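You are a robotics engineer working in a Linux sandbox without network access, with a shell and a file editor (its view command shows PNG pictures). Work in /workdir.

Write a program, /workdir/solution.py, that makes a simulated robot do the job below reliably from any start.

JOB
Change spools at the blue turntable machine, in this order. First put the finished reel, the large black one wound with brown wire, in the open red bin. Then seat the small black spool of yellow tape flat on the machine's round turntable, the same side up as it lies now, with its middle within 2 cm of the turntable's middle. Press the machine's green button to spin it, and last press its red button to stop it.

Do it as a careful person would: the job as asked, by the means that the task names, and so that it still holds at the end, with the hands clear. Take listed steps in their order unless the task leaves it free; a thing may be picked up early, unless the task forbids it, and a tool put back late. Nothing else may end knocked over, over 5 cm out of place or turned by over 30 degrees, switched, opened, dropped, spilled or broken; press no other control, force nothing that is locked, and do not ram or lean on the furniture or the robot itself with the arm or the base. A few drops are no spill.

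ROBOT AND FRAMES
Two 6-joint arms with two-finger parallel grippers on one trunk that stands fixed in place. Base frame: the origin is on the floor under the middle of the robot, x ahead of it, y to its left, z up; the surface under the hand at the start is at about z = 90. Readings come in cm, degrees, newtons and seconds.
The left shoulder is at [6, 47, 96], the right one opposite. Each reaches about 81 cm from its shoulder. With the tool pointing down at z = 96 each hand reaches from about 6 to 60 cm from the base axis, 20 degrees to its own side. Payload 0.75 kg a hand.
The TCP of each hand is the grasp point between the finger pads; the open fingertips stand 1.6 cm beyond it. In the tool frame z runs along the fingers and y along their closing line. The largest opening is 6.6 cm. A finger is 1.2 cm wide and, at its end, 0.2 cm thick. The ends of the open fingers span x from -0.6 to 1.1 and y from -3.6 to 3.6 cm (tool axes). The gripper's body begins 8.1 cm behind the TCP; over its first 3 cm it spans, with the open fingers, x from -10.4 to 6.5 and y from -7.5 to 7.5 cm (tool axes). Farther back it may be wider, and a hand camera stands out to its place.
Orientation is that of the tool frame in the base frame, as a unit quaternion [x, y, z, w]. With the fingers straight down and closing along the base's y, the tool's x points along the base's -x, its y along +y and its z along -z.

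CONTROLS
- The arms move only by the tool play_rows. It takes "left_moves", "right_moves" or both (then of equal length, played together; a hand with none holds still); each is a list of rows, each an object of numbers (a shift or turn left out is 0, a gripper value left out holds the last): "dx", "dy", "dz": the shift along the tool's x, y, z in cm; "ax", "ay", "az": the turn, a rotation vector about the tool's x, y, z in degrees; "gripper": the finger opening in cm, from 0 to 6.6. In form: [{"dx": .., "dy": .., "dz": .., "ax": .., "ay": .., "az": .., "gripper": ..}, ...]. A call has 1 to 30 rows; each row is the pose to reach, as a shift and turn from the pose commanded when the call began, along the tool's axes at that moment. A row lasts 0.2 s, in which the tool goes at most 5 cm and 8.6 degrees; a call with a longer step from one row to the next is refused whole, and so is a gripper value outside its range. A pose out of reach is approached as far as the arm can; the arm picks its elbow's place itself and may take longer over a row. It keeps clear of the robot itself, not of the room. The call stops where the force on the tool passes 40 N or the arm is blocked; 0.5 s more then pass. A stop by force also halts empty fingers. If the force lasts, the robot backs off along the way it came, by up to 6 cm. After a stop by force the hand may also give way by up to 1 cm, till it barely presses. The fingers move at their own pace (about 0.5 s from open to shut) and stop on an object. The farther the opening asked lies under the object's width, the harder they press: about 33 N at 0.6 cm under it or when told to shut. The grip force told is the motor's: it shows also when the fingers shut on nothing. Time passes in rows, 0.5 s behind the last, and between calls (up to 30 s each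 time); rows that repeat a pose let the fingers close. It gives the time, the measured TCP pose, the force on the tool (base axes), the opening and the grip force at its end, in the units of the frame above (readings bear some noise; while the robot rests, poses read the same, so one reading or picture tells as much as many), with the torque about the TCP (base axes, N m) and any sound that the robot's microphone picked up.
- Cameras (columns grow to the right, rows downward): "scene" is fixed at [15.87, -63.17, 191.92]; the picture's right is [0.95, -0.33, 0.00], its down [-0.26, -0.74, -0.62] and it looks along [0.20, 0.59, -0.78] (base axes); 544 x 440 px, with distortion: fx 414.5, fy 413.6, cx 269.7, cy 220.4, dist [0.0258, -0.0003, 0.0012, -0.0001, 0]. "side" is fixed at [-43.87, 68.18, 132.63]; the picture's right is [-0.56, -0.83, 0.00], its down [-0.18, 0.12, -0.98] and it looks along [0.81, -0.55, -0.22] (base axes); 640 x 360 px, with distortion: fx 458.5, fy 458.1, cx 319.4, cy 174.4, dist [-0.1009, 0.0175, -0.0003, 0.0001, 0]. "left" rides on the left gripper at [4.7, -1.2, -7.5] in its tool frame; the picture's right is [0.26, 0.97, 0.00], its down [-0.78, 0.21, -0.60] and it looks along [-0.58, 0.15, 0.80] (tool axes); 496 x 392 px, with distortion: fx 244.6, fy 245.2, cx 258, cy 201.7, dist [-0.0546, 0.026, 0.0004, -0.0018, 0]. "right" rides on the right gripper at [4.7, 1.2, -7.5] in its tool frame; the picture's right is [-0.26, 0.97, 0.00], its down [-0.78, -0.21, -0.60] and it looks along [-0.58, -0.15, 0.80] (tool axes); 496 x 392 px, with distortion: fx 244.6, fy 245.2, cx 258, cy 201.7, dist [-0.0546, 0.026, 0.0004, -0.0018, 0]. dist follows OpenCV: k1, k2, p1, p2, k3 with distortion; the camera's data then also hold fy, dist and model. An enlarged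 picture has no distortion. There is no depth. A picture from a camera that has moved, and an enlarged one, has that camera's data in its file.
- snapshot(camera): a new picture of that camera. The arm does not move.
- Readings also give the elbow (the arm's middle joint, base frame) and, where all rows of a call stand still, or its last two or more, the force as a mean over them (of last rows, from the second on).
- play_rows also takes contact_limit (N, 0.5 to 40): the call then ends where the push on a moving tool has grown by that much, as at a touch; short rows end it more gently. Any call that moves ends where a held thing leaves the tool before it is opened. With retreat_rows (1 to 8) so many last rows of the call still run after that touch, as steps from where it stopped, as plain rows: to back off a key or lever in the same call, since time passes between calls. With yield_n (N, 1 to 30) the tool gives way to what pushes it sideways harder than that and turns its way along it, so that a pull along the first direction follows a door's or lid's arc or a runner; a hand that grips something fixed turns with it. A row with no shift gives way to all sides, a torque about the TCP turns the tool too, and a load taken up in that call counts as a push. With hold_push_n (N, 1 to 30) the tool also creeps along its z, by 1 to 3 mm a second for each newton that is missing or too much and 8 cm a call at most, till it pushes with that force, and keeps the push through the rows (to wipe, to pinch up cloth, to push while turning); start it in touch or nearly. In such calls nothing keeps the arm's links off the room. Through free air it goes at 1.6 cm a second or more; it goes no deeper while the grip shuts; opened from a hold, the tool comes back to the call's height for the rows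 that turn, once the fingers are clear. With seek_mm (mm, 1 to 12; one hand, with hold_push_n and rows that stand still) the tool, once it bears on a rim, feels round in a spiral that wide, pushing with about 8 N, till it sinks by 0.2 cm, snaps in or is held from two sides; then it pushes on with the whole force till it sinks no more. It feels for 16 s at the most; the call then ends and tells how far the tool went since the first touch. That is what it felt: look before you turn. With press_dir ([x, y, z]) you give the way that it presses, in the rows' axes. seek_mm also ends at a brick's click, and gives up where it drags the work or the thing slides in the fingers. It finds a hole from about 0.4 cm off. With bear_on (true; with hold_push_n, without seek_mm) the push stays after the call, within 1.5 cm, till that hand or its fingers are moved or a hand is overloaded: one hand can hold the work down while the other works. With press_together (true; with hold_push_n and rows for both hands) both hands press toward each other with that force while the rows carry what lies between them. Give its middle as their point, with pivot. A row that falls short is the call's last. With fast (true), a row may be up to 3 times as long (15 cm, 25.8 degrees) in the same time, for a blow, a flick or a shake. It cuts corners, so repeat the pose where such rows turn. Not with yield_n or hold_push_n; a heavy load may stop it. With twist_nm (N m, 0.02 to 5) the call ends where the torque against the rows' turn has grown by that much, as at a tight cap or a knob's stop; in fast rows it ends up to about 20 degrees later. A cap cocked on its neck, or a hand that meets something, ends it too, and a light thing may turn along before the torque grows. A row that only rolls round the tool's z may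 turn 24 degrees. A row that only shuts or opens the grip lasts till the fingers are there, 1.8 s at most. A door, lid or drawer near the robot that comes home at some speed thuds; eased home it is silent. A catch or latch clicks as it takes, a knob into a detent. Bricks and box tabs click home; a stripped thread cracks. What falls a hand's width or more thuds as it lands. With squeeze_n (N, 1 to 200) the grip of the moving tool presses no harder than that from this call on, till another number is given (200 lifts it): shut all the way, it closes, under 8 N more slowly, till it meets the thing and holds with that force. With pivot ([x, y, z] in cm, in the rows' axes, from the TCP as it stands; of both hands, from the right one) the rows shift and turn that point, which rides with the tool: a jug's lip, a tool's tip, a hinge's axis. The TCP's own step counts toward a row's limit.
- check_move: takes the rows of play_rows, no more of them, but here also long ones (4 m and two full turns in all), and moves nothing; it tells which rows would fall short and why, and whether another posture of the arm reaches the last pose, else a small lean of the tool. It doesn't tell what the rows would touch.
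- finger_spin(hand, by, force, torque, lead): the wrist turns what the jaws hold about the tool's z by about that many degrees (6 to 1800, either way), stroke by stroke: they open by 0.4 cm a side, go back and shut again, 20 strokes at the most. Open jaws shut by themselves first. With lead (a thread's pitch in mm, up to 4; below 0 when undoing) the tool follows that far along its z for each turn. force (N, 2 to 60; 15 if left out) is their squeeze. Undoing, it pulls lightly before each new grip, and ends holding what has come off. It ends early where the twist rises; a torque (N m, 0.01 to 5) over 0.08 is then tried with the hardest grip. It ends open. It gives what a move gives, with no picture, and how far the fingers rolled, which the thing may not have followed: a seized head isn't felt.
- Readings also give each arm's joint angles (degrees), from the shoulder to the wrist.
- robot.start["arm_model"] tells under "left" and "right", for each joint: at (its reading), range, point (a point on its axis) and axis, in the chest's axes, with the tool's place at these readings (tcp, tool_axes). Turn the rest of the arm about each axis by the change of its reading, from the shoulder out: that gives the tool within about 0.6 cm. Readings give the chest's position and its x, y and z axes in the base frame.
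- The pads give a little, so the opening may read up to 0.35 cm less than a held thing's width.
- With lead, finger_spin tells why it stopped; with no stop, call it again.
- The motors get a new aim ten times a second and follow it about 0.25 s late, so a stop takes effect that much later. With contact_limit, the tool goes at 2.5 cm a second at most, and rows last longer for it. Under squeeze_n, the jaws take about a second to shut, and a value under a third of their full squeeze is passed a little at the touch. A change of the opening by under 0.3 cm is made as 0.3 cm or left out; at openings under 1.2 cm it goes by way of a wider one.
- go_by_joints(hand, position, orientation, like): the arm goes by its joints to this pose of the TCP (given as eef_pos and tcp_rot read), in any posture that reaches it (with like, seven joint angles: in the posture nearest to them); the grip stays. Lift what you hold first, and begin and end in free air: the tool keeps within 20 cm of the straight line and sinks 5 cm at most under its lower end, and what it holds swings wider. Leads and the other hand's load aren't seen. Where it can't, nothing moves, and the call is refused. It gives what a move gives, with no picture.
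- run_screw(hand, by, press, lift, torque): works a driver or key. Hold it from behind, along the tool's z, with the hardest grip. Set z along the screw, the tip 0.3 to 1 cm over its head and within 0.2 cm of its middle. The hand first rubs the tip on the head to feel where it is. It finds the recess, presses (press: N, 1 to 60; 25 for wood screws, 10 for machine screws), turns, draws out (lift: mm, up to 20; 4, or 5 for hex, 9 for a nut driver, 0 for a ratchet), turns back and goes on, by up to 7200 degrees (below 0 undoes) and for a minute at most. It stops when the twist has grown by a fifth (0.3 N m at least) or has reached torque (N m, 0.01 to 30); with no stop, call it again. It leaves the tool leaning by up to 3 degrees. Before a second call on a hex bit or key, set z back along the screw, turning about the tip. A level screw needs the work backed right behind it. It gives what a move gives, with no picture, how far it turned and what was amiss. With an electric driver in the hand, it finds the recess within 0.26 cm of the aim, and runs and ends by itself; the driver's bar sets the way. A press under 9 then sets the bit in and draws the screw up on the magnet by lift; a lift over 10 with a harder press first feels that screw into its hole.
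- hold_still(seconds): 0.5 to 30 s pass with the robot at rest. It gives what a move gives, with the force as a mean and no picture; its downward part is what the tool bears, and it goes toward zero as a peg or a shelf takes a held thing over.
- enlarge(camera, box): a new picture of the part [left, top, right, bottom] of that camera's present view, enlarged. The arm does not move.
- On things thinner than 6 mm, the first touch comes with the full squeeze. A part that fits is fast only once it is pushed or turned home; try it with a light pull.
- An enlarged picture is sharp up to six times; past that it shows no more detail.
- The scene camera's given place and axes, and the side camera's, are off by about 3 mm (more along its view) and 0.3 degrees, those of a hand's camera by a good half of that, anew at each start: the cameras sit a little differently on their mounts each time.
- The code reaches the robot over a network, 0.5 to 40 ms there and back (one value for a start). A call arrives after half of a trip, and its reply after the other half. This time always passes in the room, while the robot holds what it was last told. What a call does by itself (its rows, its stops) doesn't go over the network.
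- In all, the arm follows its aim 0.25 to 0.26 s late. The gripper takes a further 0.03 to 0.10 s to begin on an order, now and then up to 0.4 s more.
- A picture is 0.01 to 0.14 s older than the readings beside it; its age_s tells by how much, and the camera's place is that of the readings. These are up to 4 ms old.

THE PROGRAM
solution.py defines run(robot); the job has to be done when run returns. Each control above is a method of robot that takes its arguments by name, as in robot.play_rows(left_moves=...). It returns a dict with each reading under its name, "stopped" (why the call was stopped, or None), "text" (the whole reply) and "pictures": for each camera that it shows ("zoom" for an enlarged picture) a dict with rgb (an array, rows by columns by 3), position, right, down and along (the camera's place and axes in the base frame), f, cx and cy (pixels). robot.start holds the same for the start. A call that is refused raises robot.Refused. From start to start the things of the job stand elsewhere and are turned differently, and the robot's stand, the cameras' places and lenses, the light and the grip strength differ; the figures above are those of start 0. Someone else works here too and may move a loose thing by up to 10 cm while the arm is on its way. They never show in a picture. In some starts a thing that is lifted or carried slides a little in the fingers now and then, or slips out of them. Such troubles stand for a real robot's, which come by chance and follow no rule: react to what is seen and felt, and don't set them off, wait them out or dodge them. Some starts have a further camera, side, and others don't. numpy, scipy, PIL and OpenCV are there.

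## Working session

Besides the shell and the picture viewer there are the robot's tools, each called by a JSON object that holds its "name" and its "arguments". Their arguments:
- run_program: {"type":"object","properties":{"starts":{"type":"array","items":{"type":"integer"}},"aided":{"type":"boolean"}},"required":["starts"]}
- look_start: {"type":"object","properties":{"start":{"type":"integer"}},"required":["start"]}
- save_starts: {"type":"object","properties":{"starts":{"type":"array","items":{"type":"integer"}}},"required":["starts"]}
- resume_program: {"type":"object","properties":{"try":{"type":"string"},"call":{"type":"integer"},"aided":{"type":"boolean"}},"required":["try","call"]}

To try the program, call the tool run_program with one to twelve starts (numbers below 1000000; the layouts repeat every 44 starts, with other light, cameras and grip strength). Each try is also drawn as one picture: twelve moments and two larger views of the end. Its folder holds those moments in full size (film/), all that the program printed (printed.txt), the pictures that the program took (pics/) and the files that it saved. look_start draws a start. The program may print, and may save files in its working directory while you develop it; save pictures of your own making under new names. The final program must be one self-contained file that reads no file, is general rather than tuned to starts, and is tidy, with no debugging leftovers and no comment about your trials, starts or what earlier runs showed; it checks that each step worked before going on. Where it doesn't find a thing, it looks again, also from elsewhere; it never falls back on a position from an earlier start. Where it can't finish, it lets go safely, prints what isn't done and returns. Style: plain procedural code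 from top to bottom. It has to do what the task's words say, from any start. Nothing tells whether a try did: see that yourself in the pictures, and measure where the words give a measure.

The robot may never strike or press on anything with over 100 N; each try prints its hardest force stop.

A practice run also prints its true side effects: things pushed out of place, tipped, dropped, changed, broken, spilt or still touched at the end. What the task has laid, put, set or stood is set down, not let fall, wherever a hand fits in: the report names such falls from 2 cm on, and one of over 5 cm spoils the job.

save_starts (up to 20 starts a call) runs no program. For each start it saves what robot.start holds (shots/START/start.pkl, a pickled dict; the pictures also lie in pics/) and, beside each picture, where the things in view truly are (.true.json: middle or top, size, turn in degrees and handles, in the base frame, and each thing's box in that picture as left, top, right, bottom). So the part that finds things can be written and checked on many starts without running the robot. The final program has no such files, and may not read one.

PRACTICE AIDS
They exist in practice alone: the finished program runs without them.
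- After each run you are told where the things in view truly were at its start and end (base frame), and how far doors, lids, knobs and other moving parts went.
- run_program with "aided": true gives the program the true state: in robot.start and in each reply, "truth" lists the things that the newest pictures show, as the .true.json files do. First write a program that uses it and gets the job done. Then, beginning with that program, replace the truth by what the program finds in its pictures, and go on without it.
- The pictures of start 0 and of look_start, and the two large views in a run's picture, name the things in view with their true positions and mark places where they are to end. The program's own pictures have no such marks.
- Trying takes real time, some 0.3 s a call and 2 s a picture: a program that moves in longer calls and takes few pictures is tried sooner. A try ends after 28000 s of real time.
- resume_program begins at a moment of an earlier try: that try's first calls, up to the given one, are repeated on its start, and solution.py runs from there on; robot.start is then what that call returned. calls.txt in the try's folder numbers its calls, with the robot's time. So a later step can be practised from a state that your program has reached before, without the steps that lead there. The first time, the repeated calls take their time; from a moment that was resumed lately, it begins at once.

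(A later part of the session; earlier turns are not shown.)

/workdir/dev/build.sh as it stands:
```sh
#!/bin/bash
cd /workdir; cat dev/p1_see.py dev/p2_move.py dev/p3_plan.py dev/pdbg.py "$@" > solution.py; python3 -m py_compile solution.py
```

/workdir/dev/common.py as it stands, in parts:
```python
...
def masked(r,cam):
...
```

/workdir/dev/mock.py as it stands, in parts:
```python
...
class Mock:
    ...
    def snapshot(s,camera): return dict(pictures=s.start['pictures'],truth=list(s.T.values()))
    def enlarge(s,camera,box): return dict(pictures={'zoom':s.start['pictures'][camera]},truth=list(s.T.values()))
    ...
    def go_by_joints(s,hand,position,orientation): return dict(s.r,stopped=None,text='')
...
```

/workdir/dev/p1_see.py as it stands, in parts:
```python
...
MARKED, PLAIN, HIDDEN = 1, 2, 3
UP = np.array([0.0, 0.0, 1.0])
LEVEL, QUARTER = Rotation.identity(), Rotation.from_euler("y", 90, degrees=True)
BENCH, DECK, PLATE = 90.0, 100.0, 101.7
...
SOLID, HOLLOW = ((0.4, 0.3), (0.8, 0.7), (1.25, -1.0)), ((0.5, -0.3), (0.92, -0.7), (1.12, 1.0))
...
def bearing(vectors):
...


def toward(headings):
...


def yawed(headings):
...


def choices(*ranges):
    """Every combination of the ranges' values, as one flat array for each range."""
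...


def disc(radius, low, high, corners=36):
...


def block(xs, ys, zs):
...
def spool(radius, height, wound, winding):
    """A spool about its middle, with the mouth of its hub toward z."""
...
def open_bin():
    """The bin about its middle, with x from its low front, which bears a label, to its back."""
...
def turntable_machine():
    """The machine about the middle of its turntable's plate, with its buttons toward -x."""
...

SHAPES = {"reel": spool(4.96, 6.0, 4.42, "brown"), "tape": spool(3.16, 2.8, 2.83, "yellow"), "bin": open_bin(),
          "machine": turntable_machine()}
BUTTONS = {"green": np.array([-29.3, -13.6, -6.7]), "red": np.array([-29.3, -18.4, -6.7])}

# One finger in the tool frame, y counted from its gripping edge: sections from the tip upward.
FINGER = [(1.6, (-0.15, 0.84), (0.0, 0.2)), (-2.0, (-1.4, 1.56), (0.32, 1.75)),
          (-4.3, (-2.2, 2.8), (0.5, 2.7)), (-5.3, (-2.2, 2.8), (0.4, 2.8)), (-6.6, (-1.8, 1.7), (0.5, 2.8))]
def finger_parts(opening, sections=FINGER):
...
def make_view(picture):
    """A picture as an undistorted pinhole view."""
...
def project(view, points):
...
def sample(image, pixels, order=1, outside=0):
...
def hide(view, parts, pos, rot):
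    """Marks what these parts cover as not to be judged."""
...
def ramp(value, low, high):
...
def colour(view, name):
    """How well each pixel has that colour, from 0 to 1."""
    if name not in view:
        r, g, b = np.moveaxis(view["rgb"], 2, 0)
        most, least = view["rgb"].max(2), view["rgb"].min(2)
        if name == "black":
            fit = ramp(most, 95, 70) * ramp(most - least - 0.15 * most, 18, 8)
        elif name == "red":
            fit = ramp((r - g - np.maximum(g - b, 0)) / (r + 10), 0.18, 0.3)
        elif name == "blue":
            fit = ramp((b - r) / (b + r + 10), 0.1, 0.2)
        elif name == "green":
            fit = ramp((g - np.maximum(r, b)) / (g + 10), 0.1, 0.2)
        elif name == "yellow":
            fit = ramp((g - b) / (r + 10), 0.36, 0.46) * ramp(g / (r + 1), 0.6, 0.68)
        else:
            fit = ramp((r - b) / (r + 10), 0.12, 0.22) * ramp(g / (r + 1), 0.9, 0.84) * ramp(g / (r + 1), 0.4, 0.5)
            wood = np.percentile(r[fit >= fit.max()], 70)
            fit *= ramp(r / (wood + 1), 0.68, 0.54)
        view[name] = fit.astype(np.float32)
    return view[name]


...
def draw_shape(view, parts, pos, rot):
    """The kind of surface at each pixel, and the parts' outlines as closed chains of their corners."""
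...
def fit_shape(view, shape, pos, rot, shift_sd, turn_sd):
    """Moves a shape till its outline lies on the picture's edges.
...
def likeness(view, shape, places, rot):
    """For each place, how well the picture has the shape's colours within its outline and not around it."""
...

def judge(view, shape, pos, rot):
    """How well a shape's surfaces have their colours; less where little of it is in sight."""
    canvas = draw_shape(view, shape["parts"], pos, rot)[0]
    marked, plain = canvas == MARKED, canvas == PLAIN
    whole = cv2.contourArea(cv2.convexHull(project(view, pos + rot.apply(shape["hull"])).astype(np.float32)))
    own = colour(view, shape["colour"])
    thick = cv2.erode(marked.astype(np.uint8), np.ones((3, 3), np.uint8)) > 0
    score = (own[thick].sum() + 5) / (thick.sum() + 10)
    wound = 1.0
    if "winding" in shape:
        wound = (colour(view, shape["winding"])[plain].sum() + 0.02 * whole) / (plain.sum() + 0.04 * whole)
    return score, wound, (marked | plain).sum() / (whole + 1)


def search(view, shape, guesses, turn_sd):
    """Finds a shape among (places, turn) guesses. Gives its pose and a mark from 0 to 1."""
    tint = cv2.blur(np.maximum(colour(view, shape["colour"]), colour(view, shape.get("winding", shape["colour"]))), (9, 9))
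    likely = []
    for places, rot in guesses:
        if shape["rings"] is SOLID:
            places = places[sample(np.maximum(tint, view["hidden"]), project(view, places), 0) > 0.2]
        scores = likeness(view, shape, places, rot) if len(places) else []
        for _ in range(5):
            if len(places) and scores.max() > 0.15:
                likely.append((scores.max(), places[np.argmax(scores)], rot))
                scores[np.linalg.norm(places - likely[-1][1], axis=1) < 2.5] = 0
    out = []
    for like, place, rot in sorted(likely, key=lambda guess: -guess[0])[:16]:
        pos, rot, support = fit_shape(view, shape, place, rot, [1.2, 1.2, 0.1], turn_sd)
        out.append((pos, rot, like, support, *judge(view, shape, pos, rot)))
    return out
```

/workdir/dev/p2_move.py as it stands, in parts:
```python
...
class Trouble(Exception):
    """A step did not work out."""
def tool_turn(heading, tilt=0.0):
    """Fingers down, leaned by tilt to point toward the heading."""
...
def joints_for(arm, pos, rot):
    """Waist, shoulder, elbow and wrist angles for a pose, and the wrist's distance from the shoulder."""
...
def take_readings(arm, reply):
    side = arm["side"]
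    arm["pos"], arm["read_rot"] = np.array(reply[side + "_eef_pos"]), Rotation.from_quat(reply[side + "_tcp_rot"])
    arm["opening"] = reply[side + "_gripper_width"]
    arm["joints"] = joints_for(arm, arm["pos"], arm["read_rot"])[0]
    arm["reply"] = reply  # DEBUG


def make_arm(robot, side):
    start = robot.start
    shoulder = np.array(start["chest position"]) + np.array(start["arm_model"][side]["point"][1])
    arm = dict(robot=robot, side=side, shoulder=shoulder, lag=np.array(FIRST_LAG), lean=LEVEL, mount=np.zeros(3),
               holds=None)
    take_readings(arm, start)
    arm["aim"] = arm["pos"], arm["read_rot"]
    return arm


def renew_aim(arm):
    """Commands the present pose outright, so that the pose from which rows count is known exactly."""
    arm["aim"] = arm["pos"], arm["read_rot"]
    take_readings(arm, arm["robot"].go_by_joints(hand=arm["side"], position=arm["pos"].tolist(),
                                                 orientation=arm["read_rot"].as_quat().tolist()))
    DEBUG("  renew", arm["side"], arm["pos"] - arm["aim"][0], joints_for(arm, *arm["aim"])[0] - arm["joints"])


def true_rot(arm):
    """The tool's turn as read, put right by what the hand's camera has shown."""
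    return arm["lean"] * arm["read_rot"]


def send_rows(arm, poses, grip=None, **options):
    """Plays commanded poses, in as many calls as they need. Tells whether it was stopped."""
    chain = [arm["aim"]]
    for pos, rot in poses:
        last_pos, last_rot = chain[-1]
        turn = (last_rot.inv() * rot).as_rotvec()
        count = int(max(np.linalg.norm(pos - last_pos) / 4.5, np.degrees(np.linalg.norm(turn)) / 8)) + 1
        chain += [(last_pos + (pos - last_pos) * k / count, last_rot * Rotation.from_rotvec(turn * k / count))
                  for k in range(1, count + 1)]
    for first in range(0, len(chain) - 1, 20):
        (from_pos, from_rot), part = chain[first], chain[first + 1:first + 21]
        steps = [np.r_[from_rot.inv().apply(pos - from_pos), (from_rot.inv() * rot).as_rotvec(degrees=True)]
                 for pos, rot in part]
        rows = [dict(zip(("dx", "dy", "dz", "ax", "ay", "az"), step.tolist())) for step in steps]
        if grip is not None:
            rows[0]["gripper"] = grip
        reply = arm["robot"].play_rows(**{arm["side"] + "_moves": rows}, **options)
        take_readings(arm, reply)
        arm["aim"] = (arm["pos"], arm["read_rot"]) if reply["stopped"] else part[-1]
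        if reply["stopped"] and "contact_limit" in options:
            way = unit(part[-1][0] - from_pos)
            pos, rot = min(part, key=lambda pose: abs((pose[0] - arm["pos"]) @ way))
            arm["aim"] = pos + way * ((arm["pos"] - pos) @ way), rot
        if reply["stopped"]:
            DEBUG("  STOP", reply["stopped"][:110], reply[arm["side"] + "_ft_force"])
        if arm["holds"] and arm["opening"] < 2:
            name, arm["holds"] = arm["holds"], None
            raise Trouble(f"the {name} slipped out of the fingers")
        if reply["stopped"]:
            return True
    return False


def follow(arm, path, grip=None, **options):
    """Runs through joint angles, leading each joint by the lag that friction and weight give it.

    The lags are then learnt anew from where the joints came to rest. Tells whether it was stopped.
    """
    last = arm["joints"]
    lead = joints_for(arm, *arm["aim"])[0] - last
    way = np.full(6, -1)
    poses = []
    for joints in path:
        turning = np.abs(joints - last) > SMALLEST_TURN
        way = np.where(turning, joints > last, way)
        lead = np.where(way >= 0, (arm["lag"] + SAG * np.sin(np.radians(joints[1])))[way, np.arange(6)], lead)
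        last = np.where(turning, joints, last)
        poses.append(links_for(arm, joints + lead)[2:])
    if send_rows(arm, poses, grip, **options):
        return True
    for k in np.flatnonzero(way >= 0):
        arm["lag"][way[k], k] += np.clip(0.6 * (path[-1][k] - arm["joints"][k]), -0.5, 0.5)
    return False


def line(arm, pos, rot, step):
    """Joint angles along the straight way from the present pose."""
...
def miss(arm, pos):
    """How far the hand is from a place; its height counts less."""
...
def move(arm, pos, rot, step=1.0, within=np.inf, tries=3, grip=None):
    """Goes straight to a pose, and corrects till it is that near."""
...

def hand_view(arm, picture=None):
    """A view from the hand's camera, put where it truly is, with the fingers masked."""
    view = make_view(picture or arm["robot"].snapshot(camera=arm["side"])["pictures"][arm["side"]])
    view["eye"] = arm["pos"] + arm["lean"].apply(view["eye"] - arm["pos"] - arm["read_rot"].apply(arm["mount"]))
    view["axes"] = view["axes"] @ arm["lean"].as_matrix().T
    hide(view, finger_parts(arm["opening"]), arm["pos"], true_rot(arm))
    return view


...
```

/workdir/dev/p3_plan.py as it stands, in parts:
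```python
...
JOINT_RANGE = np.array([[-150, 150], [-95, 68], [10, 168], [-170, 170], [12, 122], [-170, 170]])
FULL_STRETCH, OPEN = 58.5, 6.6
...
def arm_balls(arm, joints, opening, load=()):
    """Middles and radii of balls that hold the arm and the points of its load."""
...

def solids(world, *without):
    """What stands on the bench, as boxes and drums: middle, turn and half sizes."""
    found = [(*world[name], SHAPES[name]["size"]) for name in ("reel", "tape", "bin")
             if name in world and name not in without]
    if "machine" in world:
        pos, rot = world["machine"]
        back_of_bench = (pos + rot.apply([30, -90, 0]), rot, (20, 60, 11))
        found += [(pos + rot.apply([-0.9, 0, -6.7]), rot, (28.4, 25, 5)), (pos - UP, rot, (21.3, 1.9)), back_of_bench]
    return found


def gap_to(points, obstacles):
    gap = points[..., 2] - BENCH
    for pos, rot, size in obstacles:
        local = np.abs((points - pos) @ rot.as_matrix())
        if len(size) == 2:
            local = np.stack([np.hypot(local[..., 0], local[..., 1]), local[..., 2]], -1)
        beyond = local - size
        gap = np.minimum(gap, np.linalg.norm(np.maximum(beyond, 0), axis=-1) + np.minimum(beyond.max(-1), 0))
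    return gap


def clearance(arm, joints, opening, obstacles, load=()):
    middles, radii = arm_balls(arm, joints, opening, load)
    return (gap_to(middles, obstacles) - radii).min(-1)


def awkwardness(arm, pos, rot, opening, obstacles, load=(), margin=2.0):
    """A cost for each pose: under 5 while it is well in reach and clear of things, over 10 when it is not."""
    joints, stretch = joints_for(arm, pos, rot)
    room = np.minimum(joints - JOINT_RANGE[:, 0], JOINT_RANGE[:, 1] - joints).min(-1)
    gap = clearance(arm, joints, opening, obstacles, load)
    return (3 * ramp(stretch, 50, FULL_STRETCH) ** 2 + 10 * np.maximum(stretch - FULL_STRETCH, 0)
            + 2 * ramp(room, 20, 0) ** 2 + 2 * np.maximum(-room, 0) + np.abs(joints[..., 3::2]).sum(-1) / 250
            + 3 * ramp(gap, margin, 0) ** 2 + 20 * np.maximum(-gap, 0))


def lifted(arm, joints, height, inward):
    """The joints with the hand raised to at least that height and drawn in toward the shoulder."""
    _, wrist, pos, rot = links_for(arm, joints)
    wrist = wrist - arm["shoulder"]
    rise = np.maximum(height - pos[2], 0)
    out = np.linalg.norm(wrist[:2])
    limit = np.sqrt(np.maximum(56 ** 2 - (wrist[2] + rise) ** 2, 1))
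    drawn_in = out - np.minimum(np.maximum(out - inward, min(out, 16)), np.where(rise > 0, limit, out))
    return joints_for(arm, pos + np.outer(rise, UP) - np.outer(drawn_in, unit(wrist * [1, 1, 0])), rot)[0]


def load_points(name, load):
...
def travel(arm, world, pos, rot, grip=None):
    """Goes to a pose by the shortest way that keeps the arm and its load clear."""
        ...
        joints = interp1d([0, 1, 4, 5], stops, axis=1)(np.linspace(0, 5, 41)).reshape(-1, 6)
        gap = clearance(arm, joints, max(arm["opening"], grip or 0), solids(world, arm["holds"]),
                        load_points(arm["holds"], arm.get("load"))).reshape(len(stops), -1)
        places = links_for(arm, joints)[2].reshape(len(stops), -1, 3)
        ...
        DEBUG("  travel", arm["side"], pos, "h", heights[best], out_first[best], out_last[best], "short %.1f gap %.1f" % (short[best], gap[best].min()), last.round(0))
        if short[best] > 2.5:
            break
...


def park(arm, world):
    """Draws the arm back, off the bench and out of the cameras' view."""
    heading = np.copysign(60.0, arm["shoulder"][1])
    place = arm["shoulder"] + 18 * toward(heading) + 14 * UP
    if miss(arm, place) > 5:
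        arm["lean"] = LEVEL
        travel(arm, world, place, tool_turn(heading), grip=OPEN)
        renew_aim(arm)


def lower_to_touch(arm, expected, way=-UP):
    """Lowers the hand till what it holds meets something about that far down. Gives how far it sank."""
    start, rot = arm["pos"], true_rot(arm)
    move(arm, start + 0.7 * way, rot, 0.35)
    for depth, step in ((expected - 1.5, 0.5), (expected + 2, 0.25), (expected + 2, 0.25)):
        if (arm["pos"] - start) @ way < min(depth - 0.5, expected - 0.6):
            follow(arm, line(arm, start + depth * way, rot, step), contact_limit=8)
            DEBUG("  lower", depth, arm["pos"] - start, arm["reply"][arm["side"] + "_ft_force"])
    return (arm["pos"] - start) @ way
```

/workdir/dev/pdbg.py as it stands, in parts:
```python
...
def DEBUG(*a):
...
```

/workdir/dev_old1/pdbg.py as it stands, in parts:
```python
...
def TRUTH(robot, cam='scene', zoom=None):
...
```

View /workdir/v/b.png

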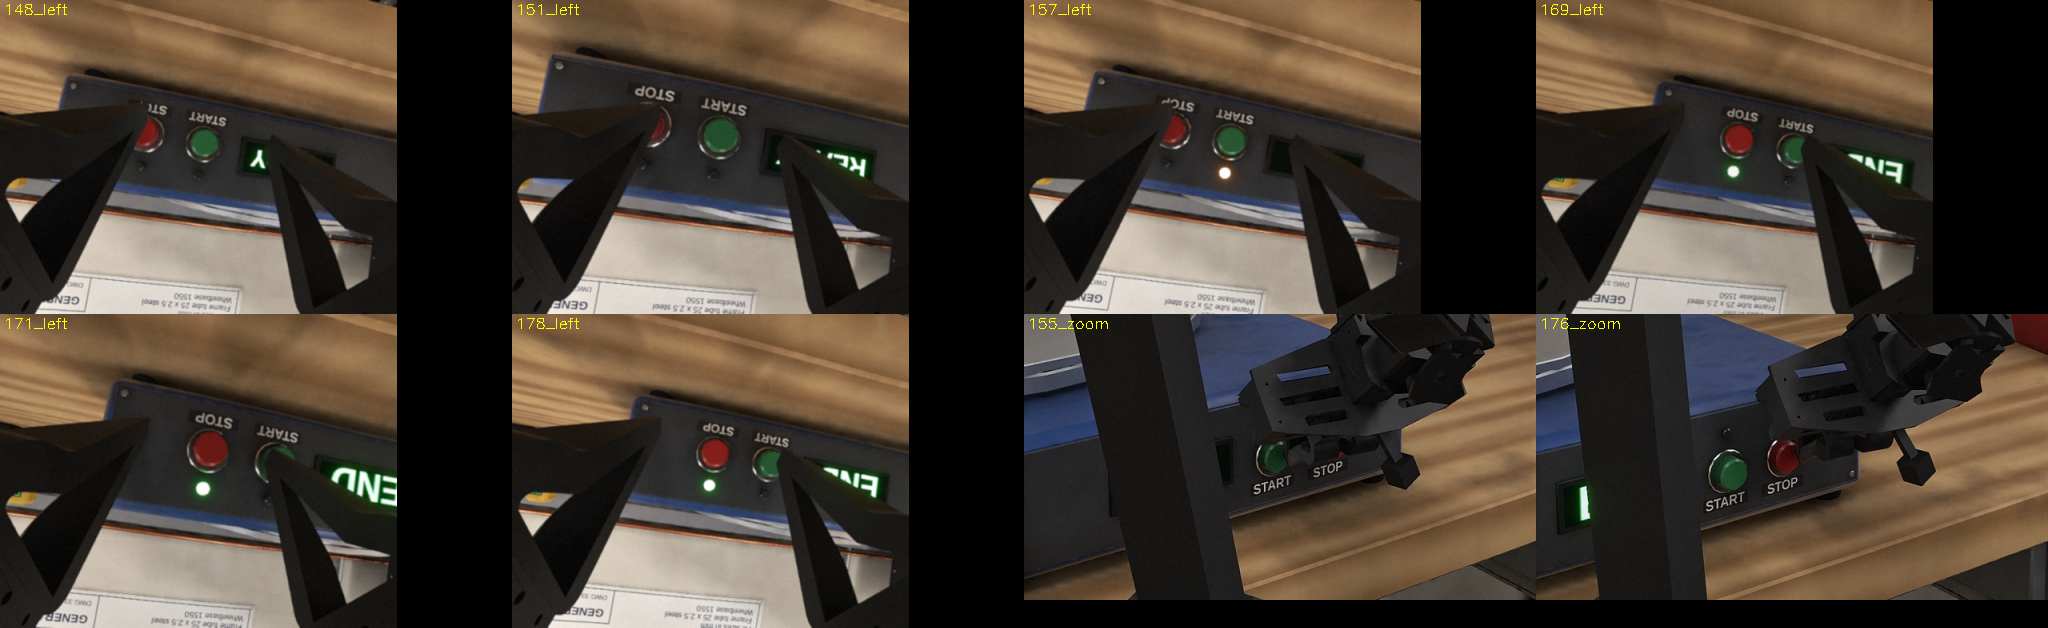

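```bash
cd /workdir; python3 - <<'E'
s=open('dev/p1_see.py').read()
s=s.replace("fit = ramp((g - b) / (r + 10), 0.36, 0.46) * ramp(g / (r + 1), 0.6, 0.68)","fit = ramp((g - b - np.abs(r - g)) / (r + 10), 0.16, 0.24)")
s=s.replace("fit = ramp((g - np.maximum(r, b)) / (g + 10), 0.1, 0.2)","fit = ramp((g - np.maximum(r, b)) / (g + 10), 0.1, 0.2) * ramp(g, 30, 45)")
s=s.replace('''SHAPES = {"reel": spool(4.96, 6.0, 4.42, "brown"), "tape": spool(3.16, 2.8, 2.83, "yellow"), "bin": open_bin(),
          "machine": turntable_machine()}
''','''def push_button(tint):
    """A button about the middle of its face, which looks toward z."""
    return dict(colour=tint, parts=[(disc(1.08, -0.5, 0), MARKED)], hull=disc(1.08, -0.5, 0, 12), rings=SOLID)


SHAPES = {"reel": spool(4.96, 6.0, 4.42, "brown"), "tape": spool(3.16, 2.8, 2.83, "yellow"), "bin": open_bin(),
          "machine": turntable_machine(), "green": push_button("green"), "red": push_button("red")}
# From the middle of the plate to the buttons' faces, and from a button's face to its lamp.
''')
s=s.replace('''"red": np.array([-29.3, -18.4, -6.7])}
''','''"red": np.array([-29.3, -18.4, -6.7])}
LAMP = np.array([1.0, 0.0, 2.5])
''')
s=s[:s.index('def judge')]+'''def judge(view, shape, pos, rot):
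    """From 0 to 1, how well a shape's surfaces have their colours; less where little of it is in sight."""
    canvas = draw_shape(view, shape["parts"], pos, rot)[0]
    whole = cv2.contourArea(cv2.convexHull(project(view, pos + rot.apply(shape["hull"])).astype(np.float32))) + 1
    marked, plain = canvas == MARKED, canvas == PLAIN
    mark = ramp(colour(view, shape["colour"])[marked].sum() / (marked.sum() + 1), 0.2, 0.5)
    if "winding" in shape:
        wound = (colour(view, shape["winding"])[plain].sum() + 0.02 * whole) / (plain.sum() + 0.04 * whole)
        mark *= 0.6 + 0.4 * ramp(wound, 0.15, 0.35)
    return mark * ramp((marked | plain).sum() / whole, 0.15, 0.5)


def search(view, shape, places, turns, shift_sd, turn_sd, count):
    """Fits a shape at its likeliest guesses, each turn with its own places. Gives the best pose and a mark."""
    tint = np.maximum(colour(view, shape["colour"]), colour(view, shape.get("winding", shape["colour"])))
    worth_a_look = np.maximum(cv2.blur(tint, (9, 9)), view["hidden"] | (shape["rings"] is HOLLOW))
    likely = []
    for spots, rot in zip(places, turns):
        spots = spots[sample(worth_a_look, project(view, spots), 0) > 0.2]
        scores = likeness(view, shape, spots, rot) if len(spots) else np.zeros(1)
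        for _ in range(5):
            if scores.max() > 0.15:
                likely.append((scores.max(), spots[np.argmax(scores)], rot))
                scores[np.linalg.norm(spots - likely[-1][1], axis=1) < 2.5] = 0
    best = None, None, 0.0
    for _, pos, rot in sorted(likely, key=lambda guess: -guess[0])[:count]:
        pos, rot, support = fit_shape(view, shape, pos, rot, shift_sd, turn_sd)
        best = max(best, (pos, rot, support * judge(view, shape, pos, rot)), key=lambda fit: fit[2])
    return best
'''
open('dev/p1_see.py','w').write(s)

s=open('dev/p2_move.py').read()
s=s.replace('''    arm["opening"] = reply[side + "_gripper_width"]
''','''    arm["opening"], arm["clicked"] = reply[side + "_gripper_width"], "click" in reply["text"]
''')
s=s.replace("               holds=None)","               mount_known=False, holds=None)")
a=s.index('def renew_aim'); b=s.index('def true_rot')
s=s[:a]+'''def renew_aim(arm):
    """Commands the present pose outright, so that the pose from which rows count is known exactly."""
    arm["aim"] = arm["pos"], arm["read_rot"]
    try:
        take_readings(arm, arm["robot"].go_by_joints(hand=arm["side"], position=arm["pos"].tolist(),
                                                     orientation=arm["read_rot"].as_quat().tolist()))
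    except arm["robot"].Refused:
        DEBUG("  renew refused")
        pass


'''+s[b:]
s=s.replace("def send_rows(arm, poses, grip=None, **options):","def send_rows(arm, poses, grip=None):").replace(': rows}, **options)',': rows})')
a=s.index('        arm["aim"] = (arm["pos"], arm["read_rot"]) if reply'); b=s.index('        if arm["holds"] and arm["opening"] < 2')
s=s[:a]+'''        arm["aim"] = part[-1]
        if reply["stopped"]:
            DEBUG("  STOP", reply["stopped"][:150], reply[arm["side"] + "_ft_force"], arm["pos"])
            renew_aim(arm)
'''+s[b:]
s=s.replace("def follow(arm, path, grip=None, **options):","def follow(arm, path, grip=None, learn=0.6):").replace("send_rows(arm, poses, grip, **options)","send_rows(arm, poses, grip)").replace("np.clip(0.6 * (path","np.clip(learn * (path")
a=s.index('def hand_view')
s=s[:a]+'''def lower_to_touch(arm, expected, way=-UP):
    """Lowers the hand in short steps till it falls behind them, and eases off. Gives how far it sank."""
    start, rot = arm["pos"], true_rot(arm)
    move(arm, start + 0.7 * way, rot, 0.35)
    lead, trailing = arm["aim"][0] - arm["pos"], 0.7 - (arm["pos"] - start) @ way
    slow_from = max(expected - 1.5, 1.05)
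    for depth in np.r_[np.arange(1.7, slow_from - 0.2), np.arange(slow_from, expected + 3.5, 0.35)]:
        if follow(arm, line(arm, start + depth * way, rot, 0.5), learn=0):
            break
        DEBUG("  lower %.2f %.2f" % (depth, depth - (arm["pos"] - start) @ way - trailing), arm["reply"][arm["side"] + "_ft_force"])
        if depth - (arm["pos"] - start) @ way > trailing + 0.65:
            send_rows(arm, [(arm["pos"] + lead, arm["aim"][1])])
            break
    return (arm["pos"] - start) @ way


def placed_view(arm, picture):
    """A view from the hand's camera, put where it truly is."""
    view = make_view(picture)
    view["eye"] = arm["pos"] + arm["lean"].apply(view["eye"] - arm["pos"] - arm["read_rot"].apply(arm["mount"]))
    view["axes"] = view["axes"] @ arm["lean"].as_matrix().T
    return view


def check_mount(arm, picture):
    """Measures how the camera sits on the hand, from the fingertips in its picture."""
    view = placed_view(arm, picture)
    hide(view, finger_parts(arm["opening"], FINGER[1:]), arm["pos"], true_rot(arm))
    tips = dict(parts=finger_parts(arm["opening"], FINGER[:2]), colour="black")
    pos, _, support = fit_shape(view, tips, arm["pos"], true_rot(arm), 0.2, 0)
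    DEBUG("mount", arm["side"], true_rot(arm).inv().apply(pos - arm["pos"]), round(support, 2))
    if support > 0.7:
        arm["mount"], arm["mount_known"] = true_rot(arm).inv().apply(pos - arm["pos"]), True


def hand_view(arm):
    """A new view from the hand's camera, with the fingers masked."""
    picture = arm["robot"].snapshot(camera=arm["side"])["pictures"][arm["side"]]
    if not arm["mount_known"] and not arm["holds"]:
        check_mount(arm, picture)
    view = placed_view(arm, picture)
    hide(view, finger_parts(arm["opening"]), arm["pos"], true_rot(arm))
    return view
'''
open('dev/p2_move.py','w').write(s)

s=open('dev/p3_plan.py').read()
a=s.index('def solids'); b=s.index('def lifted')
s=s[:a]+'''def solids(world, *without):
    """What stands on the bench, as boxes and drums: middle, turn and half sizes."""
    found = [(*world[name], SHAPES[name]["size"]) for name in ("reel", "tape", "bin")
             if name in world and name not in without]
    if "machine" in world:
        pos, rot = world["machine"]
        back_of_bench = (pos + rot.apply([30, -90, 0]), rot, (20, 60, 11))
        found += [(pos + rot.apply([-0.5, 0, -6.7]), rot, (28.8, 26.2, 5.8)), (pos - UP, rot, (21.3, 1.9)), back_of_bench]
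    return found


def gap_to(points, obstacles):
    gap = np.full(points.shape[:-1], 100.0)
    for pos, rot, size in obstacles:
        local = np.abs((points - pos) @ rot.as_matrix())
        if len(size) == 2:
            local = np.stack([np.hypot(local[..., 0], local[..., 1]), local[..., 2]], -1)
        beyond = local - size
        gap = np.minimum(gap, np.linalg.norm(np.maximum(beyond, 0), axis=-1) + np.minimum(beyond.max(-1), 0))
    return gap


def clearance(arm, joints, opening, obstacles, load=()):
    """The arm's least distance from the obstacles, and its least height over the bench."""
    middles, radii = arm_balls(arm, joints, opening, load)
    return (gap_to(middles, obstacles) - radii).min(-1), (middles[..., 2] - radii).min(-1) - BENCH


def awkwardness(arm, pos, rot, opening, obstacles, load=()):
    """A cost for each pose: under 5 while it is well in reach and clear of things, over 10 when it is not."""
    joints, stretch = joints_for(arm, pos, rot)
    room = np.minimum(joints - JOINT_RANGE[:, 0], JOINT_RANGE[:, 1] - joints).min(-1)
    gap, height = clearance(arm, joints, opening, obstacles, load)
    return (3 * ramp(stretch, 50, FULL_STRETCH) ** 2 + 10 * np.maximum(stretch - FULL_STRETCH, 0)
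            + 2 * ramp(room, 20, 0) ** 2 + 2 * np.maximum(-room, 0) + np.abs(joints[..., 3::2]).sum(-1) / 250
            + 4 * ramp(gap, 3, 0) ** 2 + 20 * np.maximum(-gap, 0) + 20 * np.maximum(0.3 - height, 0))


'''+s[b:]
s=s.replace("np.maximum(56 ** 2","np.maximum(57 ** 2")
s=s.replace('''        gap = clearance(arm, joints, max(arm["opening"], grip or 0), solids(world, arm["holds"]),
                        load_points(arm["holds"], arm.get("load"))).reshape(len(stops), -1)''','''        gap = np.minimum(*clearance(arm, joints, max(arm["opening"], grip or 0), solids(world, arm["holds"]),
                                    load_points(arm["holds"], arm.get("load")))).reshape(len(stops), -1)''')
s=s.replace('''        if short[best] > 2.5:''','''        if gap[best].min() < min(gap[best, 0], gap[best, -1], 0.5) - 1:''')
a=s.index('def park')
s=s[:a]+'''def park(arm, world):
    """Draws the arm back, off the bench and out of the cameras' view."""
    heading = np.copysign(80.0, arm["shoulder"][1])
    place = arm["shoulder"] + 17 * toward(heading) + 11 * UP
    if miss(arm, place) > 5:
        arm["lean"] = LEVEL
        travel(arm, world, place, tool_turn(heading), grip=OPEN)
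        renew_aim(arm)
'''
open('dev/p3_plan.py','w').write(s)
E
cat > dev/p4_find.py <<'E'


# ---------------------------------------------------------------- finding things
# The world holds each thing's place and turn under its name.
def stands(rot):
    return abs(rot.apply(UP)[2]) < 0.7


def at_rest(pos, rot):
    """The pose with the thing set square on its face, its rims or its floor."""
    if stands(rot):
        return pos, yawed(bearing(rot.apply(UP))) * QUARTER
    return pos, yawed(bearing(rot.apply([1, 0, 0])))


def thing_for(arm):
    """The pose of what the hand holds."""
    return arm["pos"] + true_rot(arm).apply(arm["load"][0]), true_rot(arm) * arm["load"][1]


def room_view(arms, world, camera, middle=None, reach=0):
    """A view from a fixed camera, enlarged about a place if one is given, with the arms masked."""
    robot = arms[0]["robot"]
    if middle is None:
        view = make_view(robot.snapshot(camera=camera)["pictures"][camera])
    else:
        whole = make_view(robot.start["pictures"][camera])
        pixels = project(whole, middle + block((-reach, reach), (-reach, reach), (-3, 3)))
        size = np.array(whole["hidden"].shape[::-1])
        box = np.r_[np.clip(pixels.min(0), 0, size - 61), np.clip(pixels.max(0), 60, size - 1)]
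        view = make_view(robot.enlarge(camera=camera, box=box.astype(int).tolist())["pictures"]["zoom"])
    if camera == "scene":
        view["eye"] += world["scene shift"]
    for arm in arms:
        for centre, radius in zip(*arm_balls(arm, arm["joints"], arm["opening"])):
            size = (radius + 1.5) * view["f"] / max(np.linalg.norm(centre - view["eye"]), 10)
            cv2.circle(view["hidden"], np.clip(project(view, centre), -2e4, 2e4).astype(int).tolist(), int(size), 1, -1)
        if arm["holds"]:
            hide(view, [(1.3 * SHAPES[arm["holds"]]["hull"], MARKED)], *thing_for(arm))
    return view


def view_from_above(arm, world, heading):
    """A view from the hand, held high over the bench at that heading from its shoulder."""
    arm["lean"] = LEVEL
    travel(arm, world, arm["shoulder"] + 28 * toward(heading) + 24 * UP, tool_turn(heading), grip=OPEN)
    return hand_view(arm)


def find_machine(arms, world):
    x, y = choices(np.arange(40, 95, 1.5), np.arange(-70, 71, 1.5))
    cameras = [name for name in ("scene", "side") if name in arms[0]["robot"].start["pictures"]]
    for source in cameras + list(np.array([0.0, -20.0, 20.0])):
        view = room_view(arms, world, source) if source in cameras else view_from_above(arms[0], world, source)
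        pos, rot, mark = search(view, SHAPES["machine"], [np.c_[x, y, 0 * x + PLATE]], [LEVEL], [3, 3, 0], [0, 0, 2], 3)
        DEBUG("machine", source, pos, round(mark, 2))
        if mark > 0.6:
            world["machine"] = pos, rot
            return
    raise Trouble("the machine is nowhere to be seen")


def find_on_bench(view, world, name):
    """Looks for a loose thing beside the machine, in each pose that it can rest in."""
    x, y = choices(np.arange(-36, 18, 0.8), np.arange(-105, -27, 0.8))
    floor = world["machine"][0] + np.c_[x, y, 0 * x + BENCH - PLATE]
    size = SHAPES[name]["size"]
    if name == "bin":
        poses = [(size[2], turn) for turn in yawed(np.arange(0.0, 360, 15))]
    else:
        poses = [(size[1], LEVEL)] + [(size[0], turn * QUARTER) for turn in yawed(np.arange(0.0, 180, 20)) if name == "reel"]
    pos, rot, mark = search(view, SHAPES[name], [floor + height * UP for height, _ in poses], [turn for _, turn in poses],
                            [1.2, 1.2, 0.1], [0, 0, 10], 16)
    DEBUG("  bench", name, pos, rot and round(bearing(rot.apply(UP if stands(rot) else [1, 0, 0]))), rot and stands(rot), round(mark, 2))
    if mark < (0.5 if name == "bin" else 0.65):
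        return False
    world[name] = (pos, rot) if name == "bin" or stands(rot) else (pos, LEVEL)
    return True


def find_on_machine(view, world):
    """Looks for the tape on the machine's top, and tells its place from the turntable as that view has it."""
    middle, turn, support = fit_shape(view, SHAPES["machine"], *world["machine"], [2, 2, 0], [0, 0, 2])
    x, y = choices(np.arange(-27, 27, 0.8), np.arange(-25, 25, 0.8))
    places = middle + np.c_[x, y, np.where(np.hypot(x, y) < 21, 0, DECK - PLATE) + SHAPES["tape"]["size"][1]]
    pos, _, mark = search(view, SHAPES["tape"], [places], [LEVEL], [1.2, 1.2, 0.1], 0, 5)
    DEBUG("  plate", middle, round(support, 2), pos, round(mark, 2))
    if min(support, mark) < 0.6:
        return False
    world["tape"] = pos - middle + world["machine"][0], LEVEL
    return True


def shows_in_bin(view, world):
    """Whether the reel, last known at the bin, covers the red within the bin's rim."""
    pos, rot = world["bin"]
    if "reel" not in world or np.linalg.norm((world["reel"][0] - pos)[:2]) > 10:
        return False
    x, y = choices(np.arange(-7.5, 7.6, 0.5), np.arange(-4, 4.1, 0.5))
    pixels = project(view, pos + rot.apply(np.c_[x, y, 0 * x + 2.5]))
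    inside = sample(draw_shape(view, SHAPES["bin"]["parts"], pos, rot)[0], pixels, 0) == MARKED
    DEBUG("  filling", np.mean(inside & (sample(colour(view, "red"), pixels) < 0.5)))
    return np.mean(inside & (sample(colour(view, "red"), pixels) < 0.5)) > 0.2


def survey(arms, world):
    """Finds the bin, the reel and the tape: by the fixed cameras first, then by the hands' from above."""
    for arm in arms:
        park(arm, world)
    if "machine" not in world:
        find_machine(arms, world)
    middle, turn = world["machine"]
    cameras = [name for name in ("scene", "side") if name in arms[0]["robot"].start["pictures"]]
    to_plate = bearing(middle - arms[0]["shoulder"])
    sources = [(camera, on_machine) for camera in cameras for on_machine in (False, True)]
    sources += [(heading, False) for heading in np.array([45.0, 25.0, 5.0, -15.0])] + [(to_plate, True)]
    missing = ["bin", "reel", "tape"]
    world["unchecked"] = set()
    for source, on_machine in sources:
        if not missing or (on_machine and "tape" not in missing):
            continue
        DEBUG("survey", source, on_machine, missing)
        if source in cameras:
            view = room_view(arms, world, source, middle if on_machine else middle + [-10, -58, -8], 31)
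        else:
            view = view_from_above(arms[0 if on_machine else 1], world, source)
        if on_machine:
            if find_on_machine(view, world):
                missing.remove("tape")
            continue
        hide(view, [(block((-28, 28), (-25.5, 25.5), (-11.9, -1.7)), MARKED)], middle, turn)
        for name in list(missing):
            if name == "reel":
                world["binned"] = "bin" not in missing and shows_in_bin(view, world)
            if (name == "reel" and world["binned"]) or find_on_bench(view, world, name):
                missing.remove(name)
                world["unchecked"] |= {name} if source == "scene" else set()
    TRUTH(arms, world)
    for arm in arms:
        park(arm, world)
    if missing:
        raise Trouble(f"the {missing[0]} is nowhere to be seen")


def learn_scene_shift(world, error):
    """Moves all that the scene camera has found by the median of its errors, as the hands have seen them."""
    error = world["scene shift"] + error * [1, 1, 0]
    if np.linalg.norm(error) < 3.5:
        world["scene errors"].append(error)
        change = np.median(world["scene errors"], 0) - world["scene shift"]
        world["scene shift"] = world["scene shift"] + change
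        for name in world["unchecked"] | {"machine"}:
            world[name] = world[name][0] + change, world[name][1]


def measure(arm, world, name):
    """Finds a thing again from close by. As it is known to rest square, this also shows how the hand leans."""
    pos, rot = world[name]
    x, y = choices(*[np.linspace(-1, 1, 41) * (3 if name in BUTTONS else 11)] * 2)
    places = pos + (rot if name in BUTTONS else LEVEL).apply(np.c_[x, y, 0 * x])
    if name in BUTTONS:
        yaws, turn_sd = [0], 0
    elif name == "bin" or stands(rot):
        yaws, turn_sd = [0, 12, -12] + [180] * (name == "bin"), [3, 3, 6]
    else:
        yaws, turn_sd = [0], [3, 3, 0]
    view = hand_view(arm)
    found = fit_shape(view, SHAPES[name], pos, rot, 1.0, turn_sd)
    found = *found[:2], found[2] * judge(view, SHAPES[name], *found[:2])
    if found[2] < 0.85:
        turns = [yawed(np.float64(yaw)) * rot for yaw in yaws]
        other = search(view, SHAPES[name], [places] * len(turns), turns, 1.0, turn_sd, 6)
        DEBUG("    first %.2f other %.2f" % (found[2], other[2]), found[0], other[0])
        found = other if other[2] > found[2] + 0.05 else found
    if found[2] < 0.5:
        raise Trouble(f"the {name} is not where it was")
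    fix = Rotation.from_rotvec(np.cross(found[1].apply(UP), at_rest(*found[:2])[1].apply(UP)))
    arm["lean"] = fix * arm["lean"]
    world[name] = at_rest(arm["pos"] + fix.apply(found[0] - arm["pos"]), fix * found[1])
    DEBUG("  seen", name, world[name][0], round(bearing(found[1].apply(UP if stands(rot) else [1, 0, 0]))), "lean", arm["lean"].as_rotvec(degrees=True), round(found[2], 2))
    if name in world["unchecked"]:
        world["unchecked"].remove(name)
        learn_scene_shift(world, world[name][0] - pos)
E
```

```text
(no output)
```

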